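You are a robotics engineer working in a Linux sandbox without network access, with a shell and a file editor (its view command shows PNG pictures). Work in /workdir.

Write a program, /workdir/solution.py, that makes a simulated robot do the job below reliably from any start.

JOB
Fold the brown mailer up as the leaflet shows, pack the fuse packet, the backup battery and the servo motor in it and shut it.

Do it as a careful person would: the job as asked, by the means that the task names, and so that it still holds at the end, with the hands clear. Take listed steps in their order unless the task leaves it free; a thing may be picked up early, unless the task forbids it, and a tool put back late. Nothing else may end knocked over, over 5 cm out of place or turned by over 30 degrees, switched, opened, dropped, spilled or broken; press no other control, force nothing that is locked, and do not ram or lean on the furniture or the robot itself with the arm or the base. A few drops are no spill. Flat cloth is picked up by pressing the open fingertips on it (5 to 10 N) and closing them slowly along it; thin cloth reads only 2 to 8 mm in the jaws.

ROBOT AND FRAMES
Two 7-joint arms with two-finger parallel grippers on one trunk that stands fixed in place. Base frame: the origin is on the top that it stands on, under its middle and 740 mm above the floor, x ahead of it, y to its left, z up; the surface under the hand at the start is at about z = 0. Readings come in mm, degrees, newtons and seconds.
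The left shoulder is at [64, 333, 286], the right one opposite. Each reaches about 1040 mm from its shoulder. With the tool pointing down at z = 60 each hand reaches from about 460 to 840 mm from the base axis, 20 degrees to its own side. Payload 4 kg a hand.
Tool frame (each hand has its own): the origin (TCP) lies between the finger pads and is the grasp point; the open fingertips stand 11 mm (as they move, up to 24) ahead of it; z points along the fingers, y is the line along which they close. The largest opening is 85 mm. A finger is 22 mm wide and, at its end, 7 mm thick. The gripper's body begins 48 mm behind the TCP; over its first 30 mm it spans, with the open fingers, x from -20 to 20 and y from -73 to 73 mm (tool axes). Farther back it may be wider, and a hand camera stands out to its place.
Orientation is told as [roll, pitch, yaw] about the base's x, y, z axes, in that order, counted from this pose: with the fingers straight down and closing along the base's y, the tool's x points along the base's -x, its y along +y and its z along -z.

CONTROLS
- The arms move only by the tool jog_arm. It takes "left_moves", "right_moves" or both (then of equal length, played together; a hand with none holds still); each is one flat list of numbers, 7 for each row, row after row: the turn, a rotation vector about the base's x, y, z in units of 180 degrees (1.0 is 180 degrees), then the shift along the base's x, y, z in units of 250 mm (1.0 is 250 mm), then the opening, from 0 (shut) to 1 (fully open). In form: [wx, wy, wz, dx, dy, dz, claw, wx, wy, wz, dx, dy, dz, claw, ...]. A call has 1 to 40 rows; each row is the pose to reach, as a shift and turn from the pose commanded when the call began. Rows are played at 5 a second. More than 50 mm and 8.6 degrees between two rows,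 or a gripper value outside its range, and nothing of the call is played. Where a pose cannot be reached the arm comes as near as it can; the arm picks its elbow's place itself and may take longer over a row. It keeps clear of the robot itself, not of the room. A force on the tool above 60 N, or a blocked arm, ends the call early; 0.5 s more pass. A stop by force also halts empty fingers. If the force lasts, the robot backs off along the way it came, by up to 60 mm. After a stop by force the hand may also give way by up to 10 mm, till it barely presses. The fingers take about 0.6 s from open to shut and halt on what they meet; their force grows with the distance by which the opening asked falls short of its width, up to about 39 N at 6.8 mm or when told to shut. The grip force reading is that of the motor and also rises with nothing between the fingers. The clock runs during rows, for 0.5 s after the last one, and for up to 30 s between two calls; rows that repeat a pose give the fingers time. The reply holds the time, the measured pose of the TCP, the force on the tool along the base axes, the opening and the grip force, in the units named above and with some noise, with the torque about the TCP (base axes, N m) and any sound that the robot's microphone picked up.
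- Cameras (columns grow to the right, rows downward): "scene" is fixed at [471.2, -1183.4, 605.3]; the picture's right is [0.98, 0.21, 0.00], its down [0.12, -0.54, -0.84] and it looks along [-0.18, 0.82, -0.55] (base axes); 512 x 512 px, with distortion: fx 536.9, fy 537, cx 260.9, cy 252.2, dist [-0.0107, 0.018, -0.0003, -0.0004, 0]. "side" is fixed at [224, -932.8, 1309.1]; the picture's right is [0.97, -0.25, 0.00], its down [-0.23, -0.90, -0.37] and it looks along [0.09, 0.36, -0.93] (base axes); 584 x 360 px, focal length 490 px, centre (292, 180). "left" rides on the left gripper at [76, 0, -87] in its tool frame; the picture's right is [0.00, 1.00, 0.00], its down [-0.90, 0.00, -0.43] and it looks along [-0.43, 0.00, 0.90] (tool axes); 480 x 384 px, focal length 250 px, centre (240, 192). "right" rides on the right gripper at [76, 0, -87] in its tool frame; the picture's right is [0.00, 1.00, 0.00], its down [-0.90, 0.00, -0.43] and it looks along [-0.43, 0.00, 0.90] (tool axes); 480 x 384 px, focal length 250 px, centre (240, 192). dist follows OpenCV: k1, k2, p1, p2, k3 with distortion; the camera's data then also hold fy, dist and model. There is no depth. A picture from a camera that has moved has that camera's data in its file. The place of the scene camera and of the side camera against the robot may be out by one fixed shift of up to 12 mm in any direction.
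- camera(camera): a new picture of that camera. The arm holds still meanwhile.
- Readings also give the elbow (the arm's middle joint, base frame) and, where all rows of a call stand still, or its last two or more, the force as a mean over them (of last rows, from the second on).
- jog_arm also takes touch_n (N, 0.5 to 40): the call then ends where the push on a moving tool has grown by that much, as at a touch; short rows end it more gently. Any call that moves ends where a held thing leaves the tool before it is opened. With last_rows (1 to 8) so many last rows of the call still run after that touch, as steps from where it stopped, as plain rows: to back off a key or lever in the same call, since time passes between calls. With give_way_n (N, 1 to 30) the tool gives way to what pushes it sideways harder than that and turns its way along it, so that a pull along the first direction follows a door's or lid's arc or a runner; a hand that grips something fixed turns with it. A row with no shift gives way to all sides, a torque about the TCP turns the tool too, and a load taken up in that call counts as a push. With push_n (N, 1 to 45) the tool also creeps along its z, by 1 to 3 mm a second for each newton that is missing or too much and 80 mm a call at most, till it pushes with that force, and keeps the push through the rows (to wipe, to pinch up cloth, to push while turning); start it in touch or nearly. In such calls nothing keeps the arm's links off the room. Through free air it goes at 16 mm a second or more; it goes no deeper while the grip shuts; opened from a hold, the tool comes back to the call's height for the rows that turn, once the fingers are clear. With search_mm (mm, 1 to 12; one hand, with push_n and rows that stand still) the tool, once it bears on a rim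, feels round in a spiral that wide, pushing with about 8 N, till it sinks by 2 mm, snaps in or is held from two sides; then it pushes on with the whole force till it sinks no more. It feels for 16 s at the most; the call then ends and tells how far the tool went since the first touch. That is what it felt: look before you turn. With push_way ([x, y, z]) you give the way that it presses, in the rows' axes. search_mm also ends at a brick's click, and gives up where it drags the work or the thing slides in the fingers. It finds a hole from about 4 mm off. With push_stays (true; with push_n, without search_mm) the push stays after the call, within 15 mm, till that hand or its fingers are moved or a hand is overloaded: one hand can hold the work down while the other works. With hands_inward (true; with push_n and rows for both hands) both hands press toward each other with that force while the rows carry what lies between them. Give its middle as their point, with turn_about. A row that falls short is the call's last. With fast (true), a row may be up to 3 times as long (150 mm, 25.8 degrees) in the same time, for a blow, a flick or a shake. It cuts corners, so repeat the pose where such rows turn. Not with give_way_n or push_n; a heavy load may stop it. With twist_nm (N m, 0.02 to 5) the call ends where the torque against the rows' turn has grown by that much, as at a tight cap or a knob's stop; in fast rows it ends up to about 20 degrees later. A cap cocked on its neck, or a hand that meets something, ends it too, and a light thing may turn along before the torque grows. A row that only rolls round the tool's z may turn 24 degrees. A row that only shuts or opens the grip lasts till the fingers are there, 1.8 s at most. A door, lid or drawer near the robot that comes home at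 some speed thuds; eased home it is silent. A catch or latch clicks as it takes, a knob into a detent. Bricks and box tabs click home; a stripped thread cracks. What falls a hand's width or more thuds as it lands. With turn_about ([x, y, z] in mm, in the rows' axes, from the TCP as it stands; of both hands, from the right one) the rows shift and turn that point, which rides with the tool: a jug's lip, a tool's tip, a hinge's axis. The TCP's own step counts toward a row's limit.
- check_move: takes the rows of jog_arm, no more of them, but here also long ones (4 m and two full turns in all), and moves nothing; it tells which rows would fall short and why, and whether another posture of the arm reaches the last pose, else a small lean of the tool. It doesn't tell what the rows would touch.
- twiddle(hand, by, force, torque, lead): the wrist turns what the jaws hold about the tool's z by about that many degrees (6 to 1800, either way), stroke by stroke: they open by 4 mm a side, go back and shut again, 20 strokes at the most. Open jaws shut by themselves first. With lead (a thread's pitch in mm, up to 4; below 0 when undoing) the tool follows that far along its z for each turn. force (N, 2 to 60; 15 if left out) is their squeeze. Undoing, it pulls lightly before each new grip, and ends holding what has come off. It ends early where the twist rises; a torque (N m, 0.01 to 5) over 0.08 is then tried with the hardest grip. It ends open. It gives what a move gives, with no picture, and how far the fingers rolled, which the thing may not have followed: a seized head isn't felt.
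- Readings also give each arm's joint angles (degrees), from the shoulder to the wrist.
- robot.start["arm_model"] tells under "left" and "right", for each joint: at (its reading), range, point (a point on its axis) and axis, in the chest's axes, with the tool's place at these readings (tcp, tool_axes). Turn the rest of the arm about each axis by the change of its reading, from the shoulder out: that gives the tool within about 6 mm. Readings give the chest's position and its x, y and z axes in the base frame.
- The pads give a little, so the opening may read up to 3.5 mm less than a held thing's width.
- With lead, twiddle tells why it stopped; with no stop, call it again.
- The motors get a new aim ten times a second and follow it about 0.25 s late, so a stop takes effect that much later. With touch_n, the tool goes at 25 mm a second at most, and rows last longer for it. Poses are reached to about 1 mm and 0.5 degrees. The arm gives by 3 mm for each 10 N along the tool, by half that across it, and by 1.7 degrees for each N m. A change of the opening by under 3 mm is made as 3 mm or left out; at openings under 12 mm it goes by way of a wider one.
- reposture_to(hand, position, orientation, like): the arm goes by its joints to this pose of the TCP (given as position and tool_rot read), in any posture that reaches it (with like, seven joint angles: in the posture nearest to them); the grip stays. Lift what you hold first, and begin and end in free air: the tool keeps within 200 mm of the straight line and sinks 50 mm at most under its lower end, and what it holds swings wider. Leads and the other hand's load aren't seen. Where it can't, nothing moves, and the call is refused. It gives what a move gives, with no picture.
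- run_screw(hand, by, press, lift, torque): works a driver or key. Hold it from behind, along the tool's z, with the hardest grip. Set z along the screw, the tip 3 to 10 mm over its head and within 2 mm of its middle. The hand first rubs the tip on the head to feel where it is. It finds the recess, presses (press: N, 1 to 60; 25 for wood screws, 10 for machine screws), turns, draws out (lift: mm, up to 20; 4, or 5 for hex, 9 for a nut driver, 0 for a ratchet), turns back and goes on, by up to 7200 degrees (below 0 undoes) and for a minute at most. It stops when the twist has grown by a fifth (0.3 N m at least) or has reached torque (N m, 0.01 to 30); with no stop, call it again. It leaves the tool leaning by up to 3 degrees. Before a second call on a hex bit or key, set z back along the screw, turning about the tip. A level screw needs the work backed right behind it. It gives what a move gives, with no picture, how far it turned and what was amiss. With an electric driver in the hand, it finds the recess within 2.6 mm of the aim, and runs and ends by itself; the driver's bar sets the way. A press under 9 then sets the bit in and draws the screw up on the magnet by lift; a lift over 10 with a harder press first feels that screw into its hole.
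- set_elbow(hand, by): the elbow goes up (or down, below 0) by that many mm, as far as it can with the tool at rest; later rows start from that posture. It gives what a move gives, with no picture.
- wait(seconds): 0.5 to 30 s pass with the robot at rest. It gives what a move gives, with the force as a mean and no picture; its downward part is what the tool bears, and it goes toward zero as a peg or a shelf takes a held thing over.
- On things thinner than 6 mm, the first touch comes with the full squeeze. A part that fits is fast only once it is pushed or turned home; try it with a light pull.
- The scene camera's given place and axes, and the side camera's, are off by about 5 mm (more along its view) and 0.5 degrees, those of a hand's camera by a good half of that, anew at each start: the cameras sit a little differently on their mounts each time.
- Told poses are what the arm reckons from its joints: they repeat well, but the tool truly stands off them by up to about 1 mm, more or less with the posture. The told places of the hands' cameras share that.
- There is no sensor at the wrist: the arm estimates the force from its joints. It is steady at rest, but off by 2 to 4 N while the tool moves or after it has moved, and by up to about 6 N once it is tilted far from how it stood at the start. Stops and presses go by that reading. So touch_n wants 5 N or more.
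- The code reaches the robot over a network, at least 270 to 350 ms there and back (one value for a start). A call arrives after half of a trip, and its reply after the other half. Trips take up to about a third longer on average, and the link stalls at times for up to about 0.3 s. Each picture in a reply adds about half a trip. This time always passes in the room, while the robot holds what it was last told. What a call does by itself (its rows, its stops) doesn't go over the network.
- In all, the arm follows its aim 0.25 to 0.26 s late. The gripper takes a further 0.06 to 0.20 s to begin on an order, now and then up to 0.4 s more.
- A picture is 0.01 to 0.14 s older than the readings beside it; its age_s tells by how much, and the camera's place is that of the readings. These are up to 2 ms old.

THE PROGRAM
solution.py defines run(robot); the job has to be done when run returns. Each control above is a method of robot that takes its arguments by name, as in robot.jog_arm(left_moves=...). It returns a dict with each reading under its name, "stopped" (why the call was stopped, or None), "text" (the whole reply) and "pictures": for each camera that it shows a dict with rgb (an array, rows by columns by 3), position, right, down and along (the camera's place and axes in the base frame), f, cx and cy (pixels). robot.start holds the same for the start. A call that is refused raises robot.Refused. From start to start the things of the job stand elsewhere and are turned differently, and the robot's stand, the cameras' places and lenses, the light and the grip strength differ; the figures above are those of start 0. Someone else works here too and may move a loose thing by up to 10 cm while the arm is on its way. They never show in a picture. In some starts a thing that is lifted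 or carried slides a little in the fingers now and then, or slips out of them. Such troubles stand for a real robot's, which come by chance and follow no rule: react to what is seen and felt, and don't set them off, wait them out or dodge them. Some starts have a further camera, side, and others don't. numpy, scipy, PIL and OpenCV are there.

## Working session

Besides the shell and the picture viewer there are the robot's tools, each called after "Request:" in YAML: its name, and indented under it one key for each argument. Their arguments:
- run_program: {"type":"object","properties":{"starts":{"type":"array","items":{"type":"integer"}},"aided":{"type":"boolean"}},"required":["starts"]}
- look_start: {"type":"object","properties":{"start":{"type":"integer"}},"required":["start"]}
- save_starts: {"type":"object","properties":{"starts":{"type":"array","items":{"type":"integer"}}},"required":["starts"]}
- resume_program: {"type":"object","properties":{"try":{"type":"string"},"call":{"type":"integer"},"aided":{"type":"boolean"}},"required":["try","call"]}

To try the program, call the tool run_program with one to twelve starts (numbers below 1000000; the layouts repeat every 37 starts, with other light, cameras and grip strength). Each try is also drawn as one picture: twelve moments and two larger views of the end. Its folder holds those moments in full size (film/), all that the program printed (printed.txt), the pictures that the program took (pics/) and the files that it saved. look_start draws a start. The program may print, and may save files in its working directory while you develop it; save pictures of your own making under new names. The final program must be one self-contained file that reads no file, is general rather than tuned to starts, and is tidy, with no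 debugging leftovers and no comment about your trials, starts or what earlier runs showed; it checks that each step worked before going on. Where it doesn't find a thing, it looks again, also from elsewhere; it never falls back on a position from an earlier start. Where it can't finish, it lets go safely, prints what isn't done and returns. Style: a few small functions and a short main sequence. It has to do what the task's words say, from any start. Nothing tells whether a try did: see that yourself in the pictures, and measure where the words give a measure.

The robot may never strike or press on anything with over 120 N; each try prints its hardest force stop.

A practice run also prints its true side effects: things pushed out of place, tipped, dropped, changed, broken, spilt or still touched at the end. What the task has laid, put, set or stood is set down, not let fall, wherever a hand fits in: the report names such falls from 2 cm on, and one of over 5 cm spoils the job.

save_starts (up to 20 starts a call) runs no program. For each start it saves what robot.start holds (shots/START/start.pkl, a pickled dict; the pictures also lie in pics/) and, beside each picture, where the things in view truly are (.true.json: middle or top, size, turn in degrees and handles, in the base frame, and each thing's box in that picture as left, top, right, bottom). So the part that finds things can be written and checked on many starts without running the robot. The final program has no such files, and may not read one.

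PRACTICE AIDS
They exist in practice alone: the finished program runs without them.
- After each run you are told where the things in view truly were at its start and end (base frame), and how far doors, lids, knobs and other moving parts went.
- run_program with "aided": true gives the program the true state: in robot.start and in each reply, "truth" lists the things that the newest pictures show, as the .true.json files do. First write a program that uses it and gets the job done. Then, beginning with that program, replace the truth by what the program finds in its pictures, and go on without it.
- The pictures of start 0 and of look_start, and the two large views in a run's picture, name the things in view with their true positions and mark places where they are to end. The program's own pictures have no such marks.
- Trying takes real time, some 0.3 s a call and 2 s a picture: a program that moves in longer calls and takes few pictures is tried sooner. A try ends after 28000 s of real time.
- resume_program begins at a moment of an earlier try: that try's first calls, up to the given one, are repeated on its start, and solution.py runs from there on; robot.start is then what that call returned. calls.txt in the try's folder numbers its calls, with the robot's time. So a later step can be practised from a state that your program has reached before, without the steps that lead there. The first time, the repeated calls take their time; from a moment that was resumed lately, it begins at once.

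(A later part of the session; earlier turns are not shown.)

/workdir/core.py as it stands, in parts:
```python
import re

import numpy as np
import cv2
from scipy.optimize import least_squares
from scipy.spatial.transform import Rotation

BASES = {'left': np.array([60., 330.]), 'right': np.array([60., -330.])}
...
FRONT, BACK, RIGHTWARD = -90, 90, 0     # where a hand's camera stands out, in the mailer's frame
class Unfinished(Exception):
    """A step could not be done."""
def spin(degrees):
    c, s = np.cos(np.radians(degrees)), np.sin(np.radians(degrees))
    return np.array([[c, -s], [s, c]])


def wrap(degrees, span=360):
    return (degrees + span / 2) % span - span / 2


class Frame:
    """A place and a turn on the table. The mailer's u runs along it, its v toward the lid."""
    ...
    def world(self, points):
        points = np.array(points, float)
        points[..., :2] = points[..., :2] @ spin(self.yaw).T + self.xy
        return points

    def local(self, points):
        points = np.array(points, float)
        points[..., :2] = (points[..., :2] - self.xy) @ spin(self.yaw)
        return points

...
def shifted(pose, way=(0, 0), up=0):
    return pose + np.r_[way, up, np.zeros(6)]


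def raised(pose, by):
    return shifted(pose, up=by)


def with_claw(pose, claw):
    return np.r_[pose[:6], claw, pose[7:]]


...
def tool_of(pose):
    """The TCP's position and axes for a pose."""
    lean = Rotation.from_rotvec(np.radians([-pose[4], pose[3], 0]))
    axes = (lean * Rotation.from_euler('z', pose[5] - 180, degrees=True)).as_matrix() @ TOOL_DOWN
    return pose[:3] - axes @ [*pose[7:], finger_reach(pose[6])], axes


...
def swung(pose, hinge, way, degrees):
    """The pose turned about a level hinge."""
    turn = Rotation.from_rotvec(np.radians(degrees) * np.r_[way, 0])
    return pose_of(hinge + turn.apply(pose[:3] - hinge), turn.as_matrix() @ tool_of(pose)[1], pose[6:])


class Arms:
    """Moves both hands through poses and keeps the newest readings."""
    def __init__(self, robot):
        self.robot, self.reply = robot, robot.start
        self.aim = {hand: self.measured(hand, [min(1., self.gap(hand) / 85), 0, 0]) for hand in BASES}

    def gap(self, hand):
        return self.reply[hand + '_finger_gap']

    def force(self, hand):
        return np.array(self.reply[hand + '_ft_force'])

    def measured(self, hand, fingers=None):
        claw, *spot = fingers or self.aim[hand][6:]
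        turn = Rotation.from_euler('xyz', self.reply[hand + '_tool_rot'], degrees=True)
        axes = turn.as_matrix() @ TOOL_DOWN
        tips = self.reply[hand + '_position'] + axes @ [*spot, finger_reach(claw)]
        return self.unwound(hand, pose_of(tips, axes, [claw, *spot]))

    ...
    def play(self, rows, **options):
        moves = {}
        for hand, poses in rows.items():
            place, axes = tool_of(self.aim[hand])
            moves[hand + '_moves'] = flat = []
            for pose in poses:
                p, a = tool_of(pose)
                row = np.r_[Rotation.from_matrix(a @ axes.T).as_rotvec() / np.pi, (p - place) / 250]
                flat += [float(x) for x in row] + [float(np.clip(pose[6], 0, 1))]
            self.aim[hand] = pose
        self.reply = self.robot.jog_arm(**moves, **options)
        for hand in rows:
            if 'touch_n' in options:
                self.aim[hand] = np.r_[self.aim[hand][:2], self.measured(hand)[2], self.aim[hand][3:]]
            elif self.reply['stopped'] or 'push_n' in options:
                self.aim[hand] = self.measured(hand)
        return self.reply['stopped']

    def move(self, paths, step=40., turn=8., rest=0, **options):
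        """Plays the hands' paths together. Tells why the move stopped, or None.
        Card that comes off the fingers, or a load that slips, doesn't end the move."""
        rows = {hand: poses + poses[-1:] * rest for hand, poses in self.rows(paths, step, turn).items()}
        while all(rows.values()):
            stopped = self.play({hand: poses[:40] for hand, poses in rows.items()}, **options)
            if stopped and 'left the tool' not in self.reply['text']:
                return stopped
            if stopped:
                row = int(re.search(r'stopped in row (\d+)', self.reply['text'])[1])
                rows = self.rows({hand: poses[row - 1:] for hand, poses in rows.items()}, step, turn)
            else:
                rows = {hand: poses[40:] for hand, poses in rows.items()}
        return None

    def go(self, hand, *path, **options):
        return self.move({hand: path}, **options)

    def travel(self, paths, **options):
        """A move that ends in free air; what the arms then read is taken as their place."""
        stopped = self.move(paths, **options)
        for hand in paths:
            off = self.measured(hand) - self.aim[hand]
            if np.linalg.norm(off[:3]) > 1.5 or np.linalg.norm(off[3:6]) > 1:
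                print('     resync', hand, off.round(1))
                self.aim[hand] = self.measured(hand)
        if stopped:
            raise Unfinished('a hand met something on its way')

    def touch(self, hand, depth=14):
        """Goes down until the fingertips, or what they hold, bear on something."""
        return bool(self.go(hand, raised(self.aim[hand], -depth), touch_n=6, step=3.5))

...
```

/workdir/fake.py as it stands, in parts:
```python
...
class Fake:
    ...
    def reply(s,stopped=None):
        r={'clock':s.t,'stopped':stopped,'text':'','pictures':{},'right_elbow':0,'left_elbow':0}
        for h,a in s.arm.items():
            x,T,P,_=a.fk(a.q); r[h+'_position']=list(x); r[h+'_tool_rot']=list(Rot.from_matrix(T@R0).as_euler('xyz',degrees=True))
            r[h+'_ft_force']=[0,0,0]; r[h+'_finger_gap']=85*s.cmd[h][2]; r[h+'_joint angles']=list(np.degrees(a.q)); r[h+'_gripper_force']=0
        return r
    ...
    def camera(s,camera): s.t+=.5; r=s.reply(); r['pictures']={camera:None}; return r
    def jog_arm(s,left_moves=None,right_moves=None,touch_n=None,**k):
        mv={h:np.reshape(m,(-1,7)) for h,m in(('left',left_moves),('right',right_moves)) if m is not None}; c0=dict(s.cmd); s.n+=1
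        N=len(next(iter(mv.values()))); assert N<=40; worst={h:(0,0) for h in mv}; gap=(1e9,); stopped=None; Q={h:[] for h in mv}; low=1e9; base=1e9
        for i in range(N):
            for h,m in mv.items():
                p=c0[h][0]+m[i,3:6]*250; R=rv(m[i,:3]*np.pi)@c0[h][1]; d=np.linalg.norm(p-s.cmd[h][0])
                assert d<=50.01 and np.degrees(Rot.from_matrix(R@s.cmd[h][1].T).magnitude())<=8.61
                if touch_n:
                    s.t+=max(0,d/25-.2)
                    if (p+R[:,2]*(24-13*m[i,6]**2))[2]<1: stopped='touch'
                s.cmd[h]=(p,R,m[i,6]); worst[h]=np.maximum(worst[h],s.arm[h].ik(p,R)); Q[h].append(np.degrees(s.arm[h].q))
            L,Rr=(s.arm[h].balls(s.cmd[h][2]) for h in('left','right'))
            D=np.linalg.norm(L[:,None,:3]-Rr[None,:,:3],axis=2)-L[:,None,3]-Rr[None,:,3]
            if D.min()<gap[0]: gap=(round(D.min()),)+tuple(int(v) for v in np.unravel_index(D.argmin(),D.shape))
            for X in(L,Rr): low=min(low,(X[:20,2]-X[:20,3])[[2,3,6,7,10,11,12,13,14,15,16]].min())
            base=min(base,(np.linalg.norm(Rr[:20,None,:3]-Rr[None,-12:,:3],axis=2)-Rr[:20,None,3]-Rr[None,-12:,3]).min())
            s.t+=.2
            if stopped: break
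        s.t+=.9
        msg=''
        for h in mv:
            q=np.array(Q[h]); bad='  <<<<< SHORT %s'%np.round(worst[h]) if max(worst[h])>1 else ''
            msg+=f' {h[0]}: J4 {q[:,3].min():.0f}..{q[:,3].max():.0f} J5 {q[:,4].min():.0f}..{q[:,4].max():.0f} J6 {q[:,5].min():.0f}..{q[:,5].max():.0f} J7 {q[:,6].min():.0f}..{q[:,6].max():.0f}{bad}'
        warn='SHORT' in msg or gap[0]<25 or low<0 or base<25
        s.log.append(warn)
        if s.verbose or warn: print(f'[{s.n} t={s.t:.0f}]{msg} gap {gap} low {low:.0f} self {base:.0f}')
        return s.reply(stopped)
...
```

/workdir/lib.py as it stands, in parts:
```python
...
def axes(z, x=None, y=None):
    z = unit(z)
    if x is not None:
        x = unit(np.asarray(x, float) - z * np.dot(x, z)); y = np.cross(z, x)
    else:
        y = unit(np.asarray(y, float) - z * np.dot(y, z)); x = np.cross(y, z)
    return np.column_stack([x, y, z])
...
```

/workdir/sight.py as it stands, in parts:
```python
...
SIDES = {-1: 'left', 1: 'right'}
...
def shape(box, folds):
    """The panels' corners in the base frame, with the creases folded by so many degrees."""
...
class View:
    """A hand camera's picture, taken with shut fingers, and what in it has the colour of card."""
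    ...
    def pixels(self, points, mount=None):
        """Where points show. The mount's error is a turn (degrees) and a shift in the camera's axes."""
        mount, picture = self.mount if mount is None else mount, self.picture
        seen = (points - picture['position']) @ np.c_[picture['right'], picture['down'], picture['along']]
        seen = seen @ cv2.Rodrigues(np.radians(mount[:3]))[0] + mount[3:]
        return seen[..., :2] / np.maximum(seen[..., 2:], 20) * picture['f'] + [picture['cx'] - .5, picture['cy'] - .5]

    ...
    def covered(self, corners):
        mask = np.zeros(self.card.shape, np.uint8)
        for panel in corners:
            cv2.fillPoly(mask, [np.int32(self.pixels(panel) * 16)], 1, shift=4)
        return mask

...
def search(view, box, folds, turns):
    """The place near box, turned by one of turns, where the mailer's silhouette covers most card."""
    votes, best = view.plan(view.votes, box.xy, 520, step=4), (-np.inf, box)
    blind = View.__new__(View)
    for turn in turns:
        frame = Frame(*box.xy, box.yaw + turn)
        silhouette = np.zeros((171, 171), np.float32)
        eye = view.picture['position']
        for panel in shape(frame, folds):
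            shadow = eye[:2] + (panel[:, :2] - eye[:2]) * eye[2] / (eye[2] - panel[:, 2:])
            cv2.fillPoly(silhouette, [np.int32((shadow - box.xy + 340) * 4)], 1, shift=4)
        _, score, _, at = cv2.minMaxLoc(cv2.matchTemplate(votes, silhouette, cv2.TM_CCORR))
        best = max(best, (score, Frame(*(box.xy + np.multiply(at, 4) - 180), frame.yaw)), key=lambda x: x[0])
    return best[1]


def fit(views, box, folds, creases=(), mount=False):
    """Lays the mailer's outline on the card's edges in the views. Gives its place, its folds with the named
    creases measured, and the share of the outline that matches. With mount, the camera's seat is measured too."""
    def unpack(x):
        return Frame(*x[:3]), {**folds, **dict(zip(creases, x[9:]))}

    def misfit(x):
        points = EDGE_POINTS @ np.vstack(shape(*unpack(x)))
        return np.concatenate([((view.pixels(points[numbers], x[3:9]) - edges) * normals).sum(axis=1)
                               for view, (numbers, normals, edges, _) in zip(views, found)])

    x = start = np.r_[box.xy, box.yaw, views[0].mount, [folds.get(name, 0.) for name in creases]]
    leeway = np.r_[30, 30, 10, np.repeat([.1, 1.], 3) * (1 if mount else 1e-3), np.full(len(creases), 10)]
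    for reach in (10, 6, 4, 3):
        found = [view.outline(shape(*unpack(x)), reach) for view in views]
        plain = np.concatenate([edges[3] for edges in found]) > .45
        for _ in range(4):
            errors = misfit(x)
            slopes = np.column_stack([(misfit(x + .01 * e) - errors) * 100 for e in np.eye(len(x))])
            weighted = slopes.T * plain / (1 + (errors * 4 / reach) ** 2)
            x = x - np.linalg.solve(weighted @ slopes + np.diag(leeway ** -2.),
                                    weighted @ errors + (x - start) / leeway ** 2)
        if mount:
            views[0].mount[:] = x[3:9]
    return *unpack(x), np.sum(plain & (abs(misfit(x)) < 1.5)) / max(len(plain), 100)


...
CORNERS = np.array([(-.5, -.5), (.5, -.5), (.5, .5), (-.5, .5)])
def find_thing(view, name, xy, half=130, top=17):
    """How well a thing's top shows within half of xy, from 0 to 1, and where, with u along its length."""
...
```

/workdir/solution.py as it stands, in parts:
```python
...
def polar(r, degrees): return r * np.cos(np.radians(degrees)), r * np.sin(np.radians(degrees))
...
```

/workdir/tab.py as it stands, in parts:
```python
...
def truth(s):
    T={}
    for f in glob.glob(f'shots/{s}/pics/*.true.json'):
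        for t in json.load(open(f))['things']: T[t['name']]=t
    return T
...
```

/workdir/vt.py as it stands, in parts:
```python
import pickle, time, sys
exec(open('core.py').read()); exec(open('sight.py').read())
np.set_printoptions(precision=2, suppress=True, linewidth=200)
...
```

```bash
cd /workdir && mkdir -p old && cp core.py sight.py seq*.py dev.py old/ && python3 - <<'EOF'
s=open('core.py').read()
s=s.replace('''import re

import numpy as np
import cv2
from scipy.optimize import least_squares
from scipy''','''"""Folds the mailer up, packs the three spares in it and shuts it."""
import re

import cv2
import numpy as np
from scipy''')
s=s.replace('''def wrap(degrees''','''def polar(radius, degrees):
    return radius * spin(degrees)[:, 0]


def unit(vector):
    return np.divide(vector, np.linalg.norm(vector))


def wrap(degrees''')
s=s.replace('''        self.aim = {hand: self.measured(hand, [min(1., self.gap(hand) / 85), 0, 0]) for hand in BASES}
''','''        self.aim = {hand: self.measured(hand, [min(1., self.gap(hand) / 85), 0, 0]) for hand in BASES}
        self.mounts = {hand: np.zeros(7) for hand in BASES}
        self.clicks = 0
''')
s=s.replace('''    def force(self, hand):
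        return np.array(self.reply[hand + '_ft_force'])

''','')
a=s.index("        self.reply = self.robot.jog_arm(**moves"); 
s=s[:a]+'''        self.reply = self.robot.jog_arm(**moves, **options)
        self.clicks += self.reply['text'].count('click')
        stopped = self.reply['stopped'] or ('out of reach' if 'out of reach' in self.reply['text'] else None)
        for hand in rows:
            if stopped or 'push_n' in options:
                self.aim[hand] = self.measured(hand)
        return stopped

    def move(self, paths, step=40., turn=8., rest=0, loaded=False, **options):
        """Plays the hands' paths together. Tells whether a touch, or a load that slipped out, ended the move.
        Card that comes off the fingers doesn't end it."""
        rows = {hand: poses + poses[-1:] * rest for hand, poses in self.rows(paths, step, turn).items()}
        while all(rows.values()):
            stopped = self.play({hand: poses[:40] for hand, poses in rows.items()}, **options)
            emptied = 'left the tool' in self.reply['text']
            if not stopped:
                rows = {hand: poses[40:] for hand, poses in rows.items()}
            elif emptied and not loaded:
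                row = int(re.search(r'stopped in row (\\d+)', self.reply['text'])[1])
                rows = self.rows({hand: poses[row - 1:] for hand, poses in rows.items()}, step, turn)
            elif emptied or 'touch_n' in options:
                return True
            else:
                raise Unfinished(f'a hand was held up ({stopped})')
        return False

    def go(self, hand, *path, **options):
        return self.move({hand: path}, **options)

    def travel(self, paths, **options):
        """A move that ends in free air; what the arms then read is taken as their place."""
        self.move(paths, **options)
        for hand in paths:
            self.aim[hand] = self.measured(hand)

    def fly(self, hand, *path, **options):
        self.travel({hand: path}, **options)

    def touch(self, hand, depth=14):
        """Goes down until the fingertips bear on something, and tells whether they did."""
        return self.go(hand, raised(self.aim[hand], -depth), touch_n=6, step=3.5)

    def pin(self, hand, force=27, brace=(0, 0)):
        """Presses down on what is under the fingertips until this hand moves again.
        The arm's give is allowed for, so that the fingers drag only as hard as brace asks."""
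        if not self.touch(hand):
            raise Unfinished('there was nothing to hold down')
        along = tool_of(self.aim[hand])[1][:, 2]
        give = 1.2 * np.eye(3) - .6 * np.outer(along, along)
        aside = (give @ [*brace, -force])[:2]
        self.go(hand, shifted(self.aim[hand], aside, -force / 2), step=8, rest=5,
                push_n=force, push_stays=True, push_way=[0, 0, -1])
        self.aim[hand] = shifted(self.aim[hand], aside, -force)

    def unpin(self, hand, *path):
        self.fly(hand, raised(self.measured(hand), 4), *path, step=25)

    def repose(self, hand, joints):
        """Brings the arm into the posture nearest to joints, with the hand where it is."""
        self.reply = self.robot.reposture_to(hand=hand, position=self.reply[hand + '_position'],
                                             orientation=self.reply[hand + '_tool_rot'], like=joints)
        self.aim[hand] = self.measured(hand)

    def wait(self, seconds):
        self.reply = self.robot.wait(seconds=seconds)

    def view(self, hand, *path):
        """What the hand's camera sees at the end of path."""
        self.fly(hand, *path)
        return View(self.robot.camera(camera=hand)['pictures'][hand], self.mounts[hand])
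'''
open('core.py','w').write(s)

s=open('sight.py').read()
s=s.replace("    blind = View.__new__(View)\n","")
s=s.replace("+ mount[3:]\n","+ mount[3:6]\n")
s=s.replace('''"""Where points show. The mount's error is a turn (degrees) and a shift in the camera's axes."""''','''"""Where points show. The mount's error is a turn (degrees) and a shift in the camera's axes;
        its last number tells by how many pixels card looks larger than it is."""''')
s=s.replace("dict(zip(creases, x[9:]))","dict(zip(creases, x[10:]))")
s=s.replace("((view.pixels(points[numbers], x[3:9]) - edges) * normals).sum(axis=1)","((view.pixels(points[numbers], x[3:10]) - edges) * normals).sum(axis=1) + x[9]")
s=s.replace("np.repeat([.1, 1.], 3) * (1 if mount else 1e-3)","np.array([.1, .1, .1, 1, 1, 1, .2]) * (1 if mount else 1e-3)")
s=s.replace("views[0].mount[:] = x[3:9]","views[0].mount[:] = x[3:10]")
s=s.replace('''def fit(views''','''def scan(view, box, folds, crease):
    """The fold of a crease, within 90 degrees of what is expected, at which the silhouette covers most card."""
    def score(change):
        return (view.votes * view.covered(shape(box, {**folds, crease: expected + change}))).sum() - 3 * abs(change)

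    expected = folds.get(crease, 0)
    return expected + max(range(-min(90, int(expected) + 12), 36, 3), key=score)


def fit(views''')
open('sight.py','w').write(s)
EOF
cat > steps.py <<'EOF'


# ---------------------------------------------------------------- finding the work

BENCH = Frame(0, 0, -45)                # u runs along the bench's front edge, v toward the leaflet
LEFT_REST = BENCH.pose((170, 90, 280), (-10, 0), RIGHTWARD)
LOOKOUTS = [BENCH.pose((620, -90, 330), (0, -15), BACK), BENCH.pose((600, -70, 170), camera=RIGHTWARD),
            BENCH.pose((560, -30, 330), (0, 15), FRONT)]
READY_JOINTS = {'left': [76, 8, 0, 100, 6, 64, -33], 'right': [-43, 5, 0, 95, -15, 80, 90]}
# Where the mailer is put so that both hands can reach what is to be folded next.
FOR_BACK, FOR_SIDES, FOR_LID = Frame(265, -449, -70), Frame(385, -335, -55), Frame(412, -298, -50)
STRIP = 800                             # the bench's u of the strip that the folding leaves free


class Mailer(Frame):
    """Where the mailer lies, and how far its creases are folded."""

    def __init__(self, place):
        super().__init__(*place.xy, place.yaw)
        self.folds = {}

    def put(self, place):
        self.xy, self.yaw = place.xy, place.yaw


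def get_ready(arms):
    arms.travel({'left': [raised(arms.aim['left'], 40), LEFT_REST],
                 'right': [raised(arms.aim['right'], 20), LOOKOUTS[0]]})
    for hand, joints in READY_JOINTS.items():
        arms.repose(hand, joints)


def survey(arms):
    """Finds the flat mailer, and measures by it how the right camera sits on its mount."""
    for attempt in range(3):
        arms.mounts['right'][:] = 0
        views = [arms.view('right', raised(pose, 25 * attempt)) for pose in LOOKOUTS]
        guess = search(views[-1], Frame(*BENCH.world([480, -70]), 0), {}, range(0, 360, 5))
        place, _, share = fit(views, guess, {}, mount=True)
        note(arms, 'survey', place, share=share, mount=arms.mounts['right'])  # dev
        if share > .7:
            return Mailer(place), views
    raise Unfinished('the flat mailer was not found')


def measure(view, box, creases, turns):
    place, folds = search(view, box, box.folds, turns), dict(box.folds)
    for crease in creases:
        folds[crease] = scan(view, place, folds, crease)
    return fit([view], place, folds, creases)


def inspect(arms, box, viewpoint, creases=(), hand='right', held=False):
    """Measures the named creases and, unless a hand holds it, the mailer's place, seen from viewpoint(box)."""
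    for attempt in range(4):
        view = arms.view(hand, raised(viewpoint(box), 50 * (attempt % 2)))
        place, folds, share = measure(view, box, creases, range(-6, 7, 3))
        if share < .6 and not held:
            place, folds, share = measure(view, box, creases, range(-45, 46, 3))
        note(arms, 'inspect', place, view=view, guess=box, creases=creases, share=share, **{c: folds[c] for c in creases})  # dev
        if share < .6:
            continue
        moved = np.linalg.norm(place.xy - box.xy) + 2 * abs(wrap(place.yaw - box.yaw))
        box.folds = folds
        if not held:
            box.put(place)
        if held or moved < 30:
            return
    raise Unfinished('the mailer does not look as it should')


def room_lean(box, u, v):
    """A lean along the mailer that keeps the right wrist off its own base."""
    base = box.local(BASES['right'])
    return np.interp(np.hypot(u - base[0], v - base[1]), [200, 290], [20, 0]) * np.sign(u - base[0])


def over_base(box):
    return box.pose((80, -10, 160), (room_lean(box, 80, -10), 0), RIGHTWARD)


def beside_lid(box):
    return box.pose((140, -30, 160), camera=RIGHTWARD)


def into_box(box):
    return box.pose((0, -15, 130), (0, -12))


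# ---------------------------------------------------------------- the three things

# Each thing's length and width, the opening that takes it, and its u in the box.
THINGS = {'fuse packet': (62, 36, 50, -52), 'backup battery': (52, 33, 47, 52), 'servo motor': (54, 41, 62, 0)}


def locate(arms, name, views=()):
    """Where a thing lies: by the views, else by new ones from the lookouts."""
    for pose in (None, *LOOKOUTS[::-1], raised(LOOKOUTS[1], 160)):
        if pose is not None:
            views = [arms.view('right', np.r_[arms.aim['right'][:2], max(300, arms.aim['right'][2]), arms.aim['right'][3:]], pose)]
        score, place = max((find_thing(view, name, BENCH.world([640, -30]), 300) for view in views),
                           key=lambda found: found[0], default=(0, None))
        note(arms, 'locate', place, name=name, score=score)  # dev
        if score > .5:
            return place
    raise Unfinished(f'the {name} was not found')


def thing_grip(place, z, gap):
    """The jaws across a thing's width, with the camera turned away from the leaflet."""
    heading = BENCH.yaw - 50 + wrap(place.yaw - BENCH.yaw + 50, 180)
    return Frame(*place.xy, heading + 90).pose((0, 0, z), (0, -12), FRONT, gap / 85)


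def sight(arms, name, place):
    """Brings the right hand over a thing, and follows it if it has been moved."""
    for _ in range(5):
        view = arms.view('right', thing_grip(place, 120, 0))
        score, seen = find_thing(view, name, place.xy)
        note(arms, 'sight', seen, view=view, name=name, score=score)  # dev
        if score > .45 and np.linalg.norm(seen.xy - place.xy) < 25:
            return seen
        place = seen if score > .45 else locate(arms, name)
    raise Unfinished(f'the {name} was not found')


def pick_up(arms, name, place):
    """Takes a thing in the right hand's jaws, and tells where it lay."""
    _, width, opening, _ = THINGS[name]
    for attempt in range(4):
        place = sight(arms, name, place)
        arms.fly('right', thing_grip(place, 80, opening), thing_grip(place, 32, opening))
        if not arms.go('right', thing_grip(place, 6.5, opening), step=5, touch_n=8):
            arms.go('right', thing_grip(place, 6.5, width - 9), rest=2)
            note(arms, 'gripped', name=name, gap=arms.gap('right'))  # dev
            if width - 7.5 < arms.gap('right') < width + 4:
                return place
            arms.go('right', thing_grip(place, 6.5, opening), rest=1)
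        arms.fly('right', thing_grip(place, 60, opening))
    raise Unfinished(f'the {name} could not be picked up')


def set_down(arms, name, way, descent):
    """Carries the held thing along way and lowers it along descent until it bears; tells whether it was set down."""
    width = THINGS[name][1]
    held, free = (width - 9) / 85, (width + 6) / 85
    lost = arms.go('right', *[with_claw(pose, held) for pose in way], loaded=True)
    if not lost and arms.gap('right') > width - 7.5:
        arms.go('right', *[with_claw(pose, held) for pose in descent], step=5, touch_n=6, loaded=True)
    note(arms, 'set', name=name, gap=arms.gap('right'), z=arms.aim['right'][2])  # dev
    if arms.gap('right') < width - 7.5:
        arms.fly('right', raised(arms.aim['right'], max(0, 100 - arms.aim['right'][2])))
        return False
    if arms.aim['right'][2] > 28:
        raise Unfinished(f'the {name} met something on its way down')
    arms.go('right', with_claw(raised(arms.aim['right'], .5), free), rest=2)
    arms.fly('right', *[with_claw(pose, free) for pose in [*descent[-2::-1], way[-1]]], step=25)
    return True


def in_the_way(name, place):
    corners = BENCH.local(place.world(CORNERS * THINGS[name][:2]))
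    return corners[:, 0].min() < STRIP - 28


def free_spot(name, places):
    """The place on the free strip that is nearest to a thing and clear of the others."""
    spots = [BENCH.world([STRIP, v]) for v in range(-205, 151, 5)]
    others = [place.xy for other, place in places.items() if other != name]
    spots = [xy for xy in spots if np.linalg.norm(others - xy, axis=1).min() >= 80]
    return Frame(*min(spots, key=lambda xy: np.linalg.norm(xy - places[name].xy)), BENCH.yaw - 90)


def make_room(arms, views):
    """Sets the things that lie where the mailer needs room aside, and tells where all of them lie."""
    for _ in range(5):
        places = {name: locate(arms, name, views) for name in THINGS}
        strays = [name for name in THINGS if in_the_way(name, places[name])]
        if not strays:
            return places
        for name in strays:
            places[name] = place = pick_up(arms, name, places[name])
            places[name] = spot = free_spot(name, places)
            if not set_down(arms, name, [thing_grip(place, 32, 0), thing_grip(spot, 32, 0)], [thing_grip(spot, 0, 0)]):
                break
            arms.fly('right', raised(arms.aim['right'], 50))
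        views = [arms.view('right', LOOKOUTS[2])]
    raise Unfinished('the things could not be set aside')


def pack(arms, box, name, place):
    u = THINGS[name][3]

    def inside(z, share):
        pose = box.pose((u * share, min(0, 10 - z / 4), z), (0, -12))
        return swung(pose, pose[:3], box.way(0, 1), -16 * u / 52)

    for _ in range(4):
        place = pick_up(arms, name, place)
        lift = 32 if box.local(place.xy)[0] > 220 else 90
        set_down(arms, name, [thing_grip(place, lift, 0), box.pose((160, -20, 90), (0, -12)), inside(90, .6), inside(75, .7)],
                 [inside(60, .8), inside(24, 1), inside(3, 1)])
        inspect(arms, box, into_box)
        view = arms.view('right', into_box(box))
        score, seen = find_thing(view, name, box.xy, top=20)
        note(arms, 'packed', seen, view=view, name=name, score=score)  # dev
        if score > .4 and np.all(abs(box.local(seen.xy)) < [76, 44]):
            return
        place = locate(arms, name)
    raise Unfinished(f'the {name} is not in the mailer')


# ---------------------------------------------------------------- front and back wall

def drag_clear(arms, box):
    """Drags the flat mailer along until its front ear can rise without meeting the right arm's base."""
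    for _ in range(4):
        inspect(arms, box, over_base)
        u, v = box.local(BASES['right'])
        beside = max(-119.5 - v, v + 10, 0)
        short = np.sqrt(max(70 ** 2 - beside ** 2, 0)) + 148 - abs(u)
        if beside > 70 or short < 6:
            return
        start = box.pose((60, 0, 12), (room_lean(box, 60, 0), 0), RIGHTWARD)
        way = box.way(-np.sign(u) * (short + 3), 0)
        arms.fly('right', start)
        arms.touch('right')
        arms.go('right', arms.aim['right'], shifted(arms.aim['right'], way), step=6, rest=2, push_n=12, push_way=[0, 0, -1])
        box.put(Frame(*(box.xy + arms.aim['right'][:2] - start[:2]), box.yaw))
        note(arms, 'dragged', box, short=short)  # dev
        arms.fly('right', raised(arms.aim['right'], 40))
    raise Unfinished('the mailer could not be drawn clear of the arm')


def raise_front(arms, box):
    """The left hand holds the base down. The right one lifts the wall by friction on its edge,
    gets under it and folds it well past upright, for the card springs back."""
    left, right, inward = unit(box.local(BASES['left'])), box.local(BASES['right']), box.way(0, 1)
    u = max((-70, -35, 35, 70), key=lambda u: 3 * min(np.hypot(u - right[0], 126 + right[1]), 290) - u * left[0])
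    hold = box.pose((u + 45 * left[0], 35, 16), 35 * left, np.degrees(np.arctan2(left[1], left[0])) - 90)

    def at(out, z, lean=0):
        return box.pose((u, -57.5 - out, z), (room_lean(box, u, -126), -lean), FRONT, spot=(-11, 0))

    def arc(fold):
        out, z = polar(np.interp(fold, [15, 45, 70, 90], [57, 54, 50, 48]), fold)
        z = np.interp(fold, [15, 45, 70, 90], [4, 32, 43, 48]) if fold < 90 else z + 2
        return at(out + 1.5, z, np.interp(fold, [45, 90], [0, 15]))

    arms.fly('right', at(68, 200), at(68, 60))
    arms.travel({'right': [at(68, 60), at(68, 7)], 'left': [shifted(hold, 60 * unit(hold[3:5]), 200), hold]})
    arms.pin('left', brace=-7 * inward)
    arms.touch('right', 8)
    table = arms.aim['right'][2]
    if box.folds.get('front', 0) < 20:
        push = dict(push_n=17, push_way=[*inward, 0])
        arms.go('right', at(58, table), step=3, rest=5, **push)
        edge = arms.aim['right']
        note(arms, 'edge', box, hand='right')  # dev
        arms.go('right', *[shifted(edge, inward * (62 - out), z) for out, z in map(polar, [62] * 15, range(3, 46, 3))], **push)
        note(arms, 'lifted', box, hand='right')  # dev
        arms.fly('right', shifted(arms.aim['right'], -25 * inward, -15), at(68, table + 4), step=15)
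        box.put(Frame(*(box.xy + inward * (box.local(edge[:2])[1] + 119.5)), box.yaw))
    arms.go('right', *map(arc, (*range(15, 60, 5), *range(60, 141, 10), 143)))
    arms.wait(10)
    note(arms, 'over', box)  # dev
    arms.fly('right', arc(115), arc(90), at(25, 55, 15), at(25, 95, 5), step=20)
    arms.unpin('left', raised(hold, 70), FOR_BACK.pose((-280, 60, 150), (-30, 0), RIGHTWARD))
    box.folds['front'] = 84
    inspect(arms, box, over_base, ['front'])
    return box.folds['front'] > 68


def pinch(arms, hand, grip):
    """Shuts the jaws on a standing wall."""
    arms.go(hand, grip)
    note(arms, 'pinch', gap=arms.gap(hand))  # dev
    if not 1.5 < arms.gap(hand) < 5:
        raise Unfinished('the jaws missed the wall')


def slide(arms, box, goal):
    """Moves the mailer over the bench by its front wall."""
    def grip(frame, z, claw):
        return frame.pose((75, -57.5, z), (room_lean(frame, 75, -57.5), 0), RIGHTWARD, claw)

    turn = wrap(goal.yaw - box.yaw)
    shares = np.linspace(0, 1, int(abs(turn) // 6) + 2)[1:]
    way = [Frame(*(box.xy + (goal.xy - box.xy) * min(1, share * max(1, abs(turn) / 60))), box.yaw + turn * share) for share in shares]
    arms.fly('right', grip(box, 95, .6), grip(box, 38, .6))
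    pinch(arms, 'right', grip(box, 38, 0))
    arms.go('right', *[grip(frame, 38, 0) for frame in way], step=25)
    arms.go('right', grip(goal, 38, .4))
    arms.fly('right', grip(goal, 100, .4))
    box.put(goal)


def raise_back(arms, box):
    """The left hand holds the left wall down. The right one lifts the far edge of the tuck, swings
    back wall and lid up as one, and then folds the back wall's crease well past upright."""
    hold, near = box.pose((-140, 0, 20), (-35, 0), RIGHTWARD), box.pose((-250, 10, 70), (-35, 0), RIGHTWARD)

    def pad(out, z, lean):
        return box.pose((-40, 57.5 + out, z), (0, lean), RIGHTWARD, .6, (0, -25.5))

    def tip(out, z, lean):
        return box.pose((-20, 57.5 + out, z), (0, lean), RIGHTWARD, 0, (0, 6))

    def chord(fold):
        return pad(*polar(np.interp(fold, [0, 10, 25], [225, 224, 219]), fold) + [0, table], 8)

    def face(fold):
        lean, (out, z) = np.interp(fold, [60, 110], [25, 0]), polar(227, fold)
        return pad(*[out, z] - polar(min(18, (z - table - 3) / np.cos(np.radians(lean))), 90 - lean), lean)

    def arc(fold):
        return tip(*polar(46, fold) + [1.5, 2], np.interp(fold, [110, 160], [30, 5]))

    arms.travel({'left': [near, raised(hold, 20), hold], 'right': [pad(200, 120, 8), pad(236, 30, 8), pad(236, 9, 8)]})
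    arms.pin('left', brace=box.way(0, 3))
    arms.touch('right')
    table = arms.aim['right'][2]
    arms.go('right', pad(225, table, 8), step=3, rest=1)
    arms.go('right', *map(chord, (*np.arange(1, 11, 1.5), *range(13, 26, 3))))
    note(arms, 'c25', box, hand='right')  # dev
    arms.go('right', pad(222, 80, 12), pad(236, 50, 20), pad(234, table + 3, 25), step=20)
    arms.go('right', *map(face, (*range(2, 21, 3), *range(25, 46, 5), *range(51, 76, 6), *range(82, 111, 7))))
    note(arms, 'p110', box, hand='right')  # dev
    arms.go('right', face(100), face(90), pad(0, 260, 10), tip(150, 240, 25), tip(195, 170, 35), tip(175, 90, 40))
    arms.go('right', tip(120, 55, 40), tip(50, 46, 40), step=25)
    arms.go('right', tip(1.5, 46, 38), step=20, turn=6)
    arms.go('right', *map(arc, (100, 110, 120, 130, 140, 150, 158)), step=12)
    arms.wait(12)
    note(arms, 'over', box)  # dev
    arms.go('right', arc(135), arc(115), arc(95), tip(20, 55, 35), tip(90, 90, 30), step=20)
    arms.unpin('left', raised(hold, 20), near)
    arms.fly('right', tip(100, 180, 20), tip(100, 280, 0), raised(beside_lid(box), 120))
    box.folds.update({'back': 85, 'lid': 9, 'left back ear': -12, 'right back ear': -12})
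    inspect(arms, box, beside_lid, ['back', 'lid'])
    return box.folds['back'] + box.folds['lid'] > 75


# ---------------------------------------------------------------- ears and side walls

def front_grip(box, side, u, z=38, claw=0.):
    return box.pose((side * u - (z - 38) * .4 * (side < 0), -57.5, z), (-22 * (side < 0), 0), RIGHTWARD, claw)


def hold_front(arms, box, side, u):
    arms.fly(SIDES[side], front_grip(box, side, u, 130, .5), front_grip(box, side, u, 38, .5))
    pinch(arms, SIDES[side], front_grip(box, side, u))


def let_go_front(arms, box, side, u):
    arms.fly(SIDES[side], front_grip(box, side, u, 38, .5), front_grip(box, side, u, 38, .5),
             front_grip(box, side, u, 130, .5), box.pose((side * 190, -20, 140), (side * 25, 0)))


def fold_ears(arms, box, side):
    """Folds both ears of one side in, well past square."""
    hand = SIDES[side]

    def at(u, v, z, out=35, inward=0):
        return box.pose((side * u, wall * v, z), (side * out, -wall * inward))

    def arc(fold):
        c, s = polar(1, fold)
        off, radius = 1.5 + 11 * abs(c) + 6 * abs(s), np.interp(fold, [30, 90], [43, 38])
        return at(95 + radius * c + off * s, 59 - radius * s + off * c, np.interp(fold, [110, 145], [15, 10]),
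                  np.interp(fold, [45, 90], [45, 38]) if wall > 0 else 35, np.interp(fold, [80, 150], [0, 20]))

    for wall in (-1, 1):
        arms.fly(hand, *([at(175, 0, 30, 37), at(175, 95, 25, 37), at(140, 90, 15, 45)] if wall > 0
                         else [at(140, 90, 100), at(138, 90, 15)]))
        arms.go(hand, *map(arc, (*range(0, 91, 15), *range(100, 155, 10), 155)), step=20, rest=10)
        note(arms, 'ear', box, hand=hand)  # dev
        arms.fly(hand, arc(135), arc(110), arc(85), at(150, 10, 30, 38), step=20)
    ears = [hand + ' front ear', hand + ' back ear']
    box.folds.update(dict.fromkeys(ears, 85))
    inspect(arms, box, lambda box: box.pose((side * 170, -30, 150), (side * 15, 0), FRONT + side * 65), ears, hand, held=True)
    return min(box.folds[ear] for ear in ears) > 55


class SideWall:
    """The poses and strokes with which a hand rolls a side wall over the ears and into its slots."""

    def __init__(self, arms, box, side):
        self.arms, self.box, self.side, self.hand = arms, box, side, SIDES[side]

    def at(self, out, z, lean=0, gap=0, spot=0, camera=FRONT):
        side = self.side
        return self.box.pose((side * (98 + out), -18, z), (side * lean, 0), camera, gap / 85, (0, side * spot))

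    def pad(self, out, z, lean=5, gap=51):
        return self.at(out, z, lean, gap, -gap / 2)

    def tip(self, out, z, lean):
        return self.at(out, z, lean, 0, 7)

    def flat(self, out, z):
        return self.at(out, z, camera=FRONT + self.side * 65)

    def jaws(self, inner, outer, z):
        return self.at((inner + outer) / 2, z, 0, outer - inner)

    def go(self, *path, **options):
        self.arms.go(self.hand, *path, **options)

    def curl(self):
        """Lifts the inner wall by its edge and curls it up on its own crease."""
        arms, pad, push = self.arms, self.pad, dict(push_n=9, push_way=[*self.box.way(-self.side, 0), 0])
        arms.fly(self.hand, pad(138, 50), pad(138, 9))
        arms.touch(self.hand)
        table = arms.aim[self.hand][2]
        self.go(pad(128, table), step=3, rest=4, **push)
        note(arms, 'edge', self.box, hand=self.hand)  # dev
        self.go(raised(arms.aim[self.hand], 24), step=3, **push)
        self.go(*[pad(*polar(63, fold) + [66, table - np.interp(fold, [25, 90], [0, 10])]) for fold in range(35, 96, 10)], step=20)
        note(arms, 'curl', self.box, hand=self.hand)  # dev
        arms.fly(self.hand, pad(95, 45), pad(130, 40), pad(140, 75), self.tip(150, 70, 20), self.tip(140, 18, 30), step=25)

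    def swing(self):
        """Swings the wall upright and presses its rim over the ears."""
        tip, flat, pad = self.tip, self.flat, self.pad
        self.go(tip(100, 16, 40), *[tip(*polar(np.interp(fold, [20, 60], [73, 77]), fold), np.interp(fold, [50, 90], [40, 10]))
                                    for fold in (12, *range(20, 91, 10))], step=13)
        note(self.arms, 'swing', self.box, hand=self.hand)  # dev
        self.go(flat(13, 78), flat(-3, 76), step=5)
        self.go(flat(-5, 67), flat(-10, 62), step=3)
        self.go(flat(-15, 58), flat(-19, 54), step=3, rest=20)
        note(self.arms, 'press', self.box, hand=self.hand)  # dev
        self.arms.fly(self.hand, flat(-10, 75), flat(15, 100), self.at(75, 100, 20), pad(110, 60, 35, 30), pad(100, 30, 35, 30), step=20)
        note(self.arms, 'rest', self.box)  # dev

    def latch(self):
        """Gathers both walls between the jaws and wipes the inner one down till its tabs click home."""
        pad, jaws, clicks = self.pad, self.jaws, self.arms.clicks
        self.go(pad(68, 44, 35, 30), pad(45, 53, 35, 30), pad(25, 55, 35, 30), pad(4, 52, 35, 30), step=10)
        self.go(pad(3, 50, 0, 42), jaws(-30, 3, 33), step=8, turn=4)
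        note(self.arms, 'E', self.box, hand=self.hand)  # dev
        self.go(jaws(-27, 2.5, 20), jaws(-20, 2, 16), step=4)
        self.go(jaws(-17, 1.5, 10), jaws(-14, 1, 4), jaws(-10.5, .5, -1), self.at(-3.3, -2), step=3.2, rest=3)
        self.go(self.at(-3.3, 10), step=1.5)
        note(self.arms, 'latched', self.box, hand=self.hand, clicks=self.arms.clicks - clicks)  # dev
        return self.arms.clicks > clicks

    def roll(self):
        """Ends with the jaws shut on the finished wall."""
        self.curl()
        self.swing()
        if not self.latch():
            raise Unfinished(f'the {self.hand} wall did not click home')
        self.box.folds.update({self.hand + ' wall': 90, self.hand + ' rim': 80, self.hand + ' inner wall': 100,
                               self.hand + ' front ear': 90, self.hand + ' back ear': 90, 'front': 90, 'back': 89})

    def let_go(self):
        self.go(self.at(-3.3, 10, gap=26), rest=1)
        self.arms.fly(self.hand, self.at(-3.3, 110, gap=26), step=25)


def make_sides(arms, box):
    inspect(arms, box, beside_lid, ['lid'])
    hold_front(arms, box, 1, 75)
    repeat('the left ears', fold_ears, arms, box, -1)
    hold_front(arms, box, -1, 65)
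    let_go_front(arms, box, 1, 75)
    repeat('the right ears', fold_ears, arms, box, 1)
    left, right = SideWall(arms, box, -1), SideWall(arms, box, 1)
    right.roll()
    let_go_front(arms, box, -1, 65)
    left.roll()
    left.let_go()
    arms.fly('left', FOR_LID.pose((-230, -20, 140), (-25, 0)))
    box.put(FOR_LID)
    right.go(right.at(-3.3, 10), step=20)
    right.let_go()
    inspect(arms, box, beside_lid, ['lid'])


# ---------------------------------------------------------------- the lid

LID_HINGE, LID_LENGTH = np.array([0, 59.7, 64.5]), 111.6


def lid_tilt(box):
    return box.folds['back'] + box.folds['lid'] - 90


def on_lid(box, pose):
    """A pose that is meant for an upright lid, for the lid as it leans."""
    return swung(pose, box.world(LID_HINGE), box.way(1, 0), lid_tilt(box))


def fold_wing(arms, box, side):
    """One finger backs the lid while the other folds the wing nearly flat on it."""
    hand = SIDES[side]

    def jaws(u, front, back):
        middle = LID_HINGE + [side * u, -(front + back) / 2, 48]
        return on_lid(box, box.pose(middle, (side * 45, 0), RIGHTWARD, (front - back) / 85))

    arms.fly(hand, jaws(170, 40, -5), jaws(170, -28, -73), jaws(133, -28, -73))
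    arms.go(hand, jaws(132, -5, -50), jaws(129, 15, -30), jaws(116, 32, -18), jaws(94, 38, -12), step=15)
    arms.go(hand, jaws(76, 33, -7), jaws(63, 19, -3), step=10)
    arms.go(hand, jaws(58, 8, -1.5), step=5, rest=15)
    note(arms, 'wing', box, hand=hand)  # dev
    arms.fly(hand, jaws(63, 20, -8), jaws(78, 36, -10), jaws(125, 36, -10), jaws(170, 40, -5), step=25)
    box.folds[hand + ' wing'] = 96
    inspect(arms, box, lambda box: box.pose((side * 190, -40, 200), (side * 20, 0), FRONT + side * 65), [hand + ' wing'], hand, held=True)
    return box.folds[hand + ' wing'] > 70


def fold_tuck(arms, box):
    """The left hand pinches the tuck from the side and rolls it forward."""
    crease = LID_HINGE + [0, 0, LID_LENGTH]

    def grip(fold, claw=0., u=60):
        pose = box.pose(crease + [-u, 0, 36], (-90, 0), RIGHTWARD, claw)
        return on_lid(box, swung(pose, box.world(crease), box.way(1, 0), fold))

    arms.fly('left', box.pose((-130, 30, 215), (-45, 0), RIGHTWARD, .7), grip(0, .7, 105), grip(0, .7))
    pinch(arms, 'left', grip(0))
    arms.go('left', *map(grip, range(8, 129, 8)), rest=5)
    note(arms, 'tuck', box, hand='left')  # dev
    arms.go('left', *map(grip, range(120, 70, -8)))
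    arms.fly('left', grip(72, .3), grip(72, .3, 105), box.pose((-165, -10, 190), (-45, 0), RIGHTWARD, .5))
    box.folds['tuck'] = 68


def fold_flaps(arms, box):
    arms.travel({'right': [box.pose((190, -40, 140), (25, 0), RIGHTWARD, .5)]})
    arms.fly('left', box.pose((-160, -60, 130), (-25, 0), RIGHTWARD))
    hold_front(arms, box, -1, 45)
    repeat('the right wing', fold_wing, arms, box, 1)
    let_go_front(arms, box, -1, 45)
    arms.fly('right', box.pose((170, -70, 130), (20, 0), RIGHTWARD, .5))
    hold_front(arms, box, 1, 40)
    fold_tuck(arms, box)
    repeat('the left wing', fold_wing, arms, box, -1)


def shut_lid(arms, box):
    """The left hand holds the box down by its rim. The right one takes lid and tuck between its open
    fingers, so that the tuck enters behind the front wall, and then presses the lid home."""
    def point(along, under, tilt):
        c, s = polar(1, tilt)
        return LID_HINGE + [25, -along * s - under * c, along * c - under * s]

    def hook(tilt, behind=0):
        back = point(np.interp(tilt, [20, 55], [90, 62]), -1.5 - behind, tilt)
        _, v, z = back - point(99.9, 33, tilt)
        gap = np.hypot(v, z)
        return box.pose(back, (0, -np.degrees(np.arctan2(z, v))), RIGHTWARD, gap / 85, (0, -gap / 2))

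    def press(along, tilt, lean=0, gap=50):
        return box.pose(point(along, -1.5, tilt), (0, -lean), RIGHTWARD, gap / 85, (0, -gap / 2))

    def front(v, z, lean):
        return box.pose((40, v, z), (0, -lean), RIGHTWARD, .35)

    aside, tilt = box.pose((-170, 0, 130), (-22, 0), -155), round(lid_tilt(box))
    arms.fly('left', aside, box.pose((-104, 15, 72), (-22, 0), -155))
    arms.pin('left', 20)
    arms.fly('right', front(-57.5, 38, 0), front(-57.5, 45, 20), front(-75, 100, 25), front(-90, 240, 0),
             raised(hook(tilt, 15), 75), step=30)
    arms.go('right', hook(tilt, 15), hook(tilt + 4), step=15)
    note(arms, 'hooked', box, hand='right')  # dev
    arms.go('right', *map(hook, (*range(tilt + 9, 56, 5), 58, 61, 64, 67)))
    note(arms, 't67', box, hand='right')  # dev
    arms.go('right', press(70, 69, 8, 70), press(82, 74, 0, 60), press(90, 79), step=6)
    arms.go('right', press(95, 85), press(95, 91), press(95, 95), step=3.5, rest=10)
    note(arms, 'pressed', box, hand='right')  # dev
    arms.fly('right', press(95, 85), press(95, 50), step=8)
    arms.unpin('left', aside, LEFT_REST)
    box.folds.update({'back': 90, 'lid': 90, 'tuck': 90})
    inspect(arms, box, lambda box: box.pose((150, -30, 110), (25, 0), RIGHTWARD), ['lid'])
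    return box.folds['lid'] > 86


# ---------------------------------------------------------------- the job

def repeat(what, step, *arguments):
    """Does a step until its own check passes."""
    if not any(step(*arguments) for _ in range(3)):
        raise Unfinished(f'{what} would not stay folded')


def run(robot):
    robot = Logged(robot)  # dev
    arms = Arms(robot)
    try:
        get_ready(arms)
        box, views = survey(arms)
        places = make_room(arms, views)
        drag_clear(arms, box)
        repeat('the front wall', raise_front, arms, box)
        slide(arms, box, FOR_BACK)
        inspect(arms, box, over_base, ['front'])
        repeat('the back wall', raise_back, arms, box)
        slide(arms, box, FOR_SIDES)
        make_sides(arms, box)
        for name in THINGS:
            pack(arms, box, name, places[name])
        fold_flaps(arms, box)
        if not shut_lid(arms, box):
            raise Unfinished('the lid is not shut')
    except (Unfinished, robot.Refused) as trouble:
        print('Not done:', trouble)
    finish(arms)  # dev
EOF
cat > dev.py <<'EOF'


import pickle, os
np.set_printoptions(precision=1, suppress=True, linewidth=200)
LOG = []; TRUTH = {}; SHORTS = []
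def log(*a):
    LOG.append(' '.join(map(str, a)))
    if os.environ.get('FAKE'): return
    open('log.txt', 'a').write(LOG[-1] + '\n')
SHORT = lambda n: ''.join(w[0] for w in n.split()).upper() if n.count(' ') > 1 else n.split()[0]
class Logged:
    def __init__(s, r): s.r = r; s.start = r.start; s.Refused = r.Refused; s.n = 0; s.truth = r.start.get('truth'); s.clock = r.start['clock']
    def __getattr__(s, name):
        f = getattr(s.r, name)
        def call(**k):
            rep = f(**k); s.n += 1; s.truth = rep.get('truth'); s.clock = rep.get('clock', s.clock)
            extra = [l for l in rep['text'].split('\n') if l and not l.startswith(('clock', 'left_', 'right_', 'chest', 'left joints', 'right joints', 'stops so far'))]
            if extra and name != 'camera' and not ('touch_n' in k and 'touch' in str(rep['stopped'])): log('   #%d %s' % (s.n, name), [e[:170] for e in extra])
            return rep
        return call
def note(arms, tag, place=None, hand=None, view=None, guess=None, creases=None, **values):
    T = {x['name']: x for x in (arms.robot.truth or [])}; s = '#%d t%.0f %s' % (arms.robot.n, arms.robot.clock, tag)
    t = T.get(values.get('name', 'brown mailer'))
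    if t and place is not None: s += ' err%s' % np.r_[place.local(t['centre'][:2]), wrap(t['yaw'] - place.yaw, 180)].round(1) + (' tilt %s' % t['tilt'] if t.get('tilt') else '')
    elif place is not None: s += ' at%s' % np.r_[place.xy, place.yaw].round(1)
    s += ' ' + ' '.join('%s=%s' % (k, v if isinstance(v, str) else np.round(v, 2)) for k, v in values.items())
    if 'name' not in values: s += ' | ' + ' '.join('%s=%.0f' % (SHORT(n[13:]), x['now']) for n, x in sorted(T.items()) if n.startswith('brown mailer ') and abs(x.get('now', 0)) > 1.5)
    if hand:
        F = np.array(arms.reply[hand + '_ft_force'], float); F[:2] = F[:2] @ spin(place.yaw)
        s += ' | %s %s F%s gap %s J3 %.0f' % (hand[0], place.local(arms.measured(hand)[:3]).round(0).astype(int), F.round(0).astype(int), arms.gap(hand), arms.reply[hand + '_joint angles'][2])
    log(s)
    if view is not None and not os.environ.get('FAKE'):
        pickle.dump(dict(pic=view.picture, mount=view.mount.copy(), truth=arms.robot.truth, tag=tag, creases=creases, values=values, place=place and (*place.xy, place.yaw),
                         guess=guess and (*guess.xy, guess.yaw), folds=guess and dict(guess.folds)), open('v%03d.pkl' % arms.robot.n, 'wb'))
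def finish(arms): log('end')
EOF
cat > build.sh <<'EOF'
#!/bin/bash
# build.sh dev|final [extra.py]
if [ "$1" = final ]; then cat core.py sight.py steps.py | grep -v '# dev$' > solution.py; else cat core.py sight.py steps.py dev.py $2 > solution.py; fi
python3 -c "import ast;ast.parse(open('solution.py').read())"
EOF
chmod +x build.sh; ./build.sh dev
cat >> fake.py <<'EOF'
    def reposture_to(s,**k): return s.reply()
EOF
cat > allfake.py <<'EOF'
"""offline reach check of the whole program, with seeing replaced by the truth"""
import sys, os; os.environ['FAKE']='1'
import fake, tab, numpy as np, solution as S
class V: pass
def go(s, verbose):
    f=fake.Fake(s, verbose); T=tab.truth(s); m=T['brown mailer']; F=lambda t:S.Frame(*t['centre'][:2],t['yaw'])
    places={n:F(T[n]) for n in S.THINGS}; print('==',s,m['centre'][:2],m['yaw'])
    S.View=lambda *a:V(); S.search=lambda v,b,*a:b if isinstance(b,S.Mailer) else F(m); S.fit=lambda v,b,folds,*a,**k:(b,folds,1); S.scan=lambda v,b,folds,c:folds[c]
    S.find_thing=lambda v,n,xy,*a,**k:(1,S.Frame(*xy,0) if k else places[n])
    if not hasattr(S,'fs'): S.fs=S.free_spot
    def fs(n,p): places[n]=S.fs(n,p); return places[n]
    S.free_spot=fs
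    def note(arms,tag,*a,**k):
        f.tag=tag
        if tag=='gripped': f.gap=S.THINGS[k['name']][1]
        if tag=='pinch': f.gap=3
        if tag=='latched': arms.clicks+=1
        if tag=='locate': pass
    S.note=note; S.Arms.gap=lambda self,h:getattr(f,'gap',85)
    S.Arms.touch=lambda self,h,depth=14:(self.go(h,S.raised(self.aim[h],-min(depth,max(0,self.aim[h][2]-(66 if self.aim[h][2]>60 else 0))))),True)[1]
    S.run(f); print('   t',round(f.t))
for s in (map(int,[a for a in sys.argv[1:] if a!='v']) if sys.argv[1:] else range(37)): go(s,'v' in sys.argv)
EOF
sed -i "s/print(f'\[{s.n} t={s.t:.0f}\]/print(f'[{s.n} t={s.t:.0f} after {getattr(s,\"tag\",\"\")}]/" fake.py; time python3 allfake.py 23 35 2>&1 | tail -30
```

```text
== 23 [223.0, -398.0] -44.0
[192 t=541 after wing] l: J4 95..127 J5 -118..-51 J6 -107..-7 J7 42..175  <<<<< SHORT [ 0. 80.] gap (92, 12, 34) low 74 self 181
[193 t=545 after inspect] l: J4 74..145 J5 -175..-88 J6 -105..12 J7 28..175  <<<<< SHORT [191. 152.] gap (67, 15, 33) low 74 self 181
[202 t=578 after pressed] l: J4 95..100 J5 -171..-88 J6 -91..-24 J7 34..175  <<<<< SHORT [ 0. 82.] gap (61, 12, 11) low 108 self 193
[203 t=584 after pressed] l: J4 96..101 J5 -171..-88 J6 -111..-63 J7 144..175  <<<<< SHORT [ 0. 75.] gap (130, 7, 10) low 159 self 193
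   t 586
== 35 [311.0, -368.0] 79.0
[178 t=514 after wing] l: J4 95..127 J5 -118..-51 J6 -107..-7 J7 42..175  <<<<< SHORT [ 0. 80.] gap (92, 12, 34) low 74 self 181
[179 t=519 after inspect] l: J4 74..117 J5 -108..58 J6 -105..50 J7 173..175  <<<<< SHORT [176. 152.] gap (67, 15, 33) low 74 self 181
[188 t=552 after pressed] l: J4 41..97 J5 58..175 J6 -117..109 J7 175..175  <<<<< SHORT [357. 168.] gap (-37, 20, 30) low 108 self 193
[189 t=557 after pressed] l: J4 35..98 J5 175..175 J6 -117..-61 J7 153..175  <<<<< SHORT [349. 111.] gap (-28, 20, 31) low 159 self 193
   t 560
real	0m10.587s
user	0m10.576s
sys	0m0.068s
```

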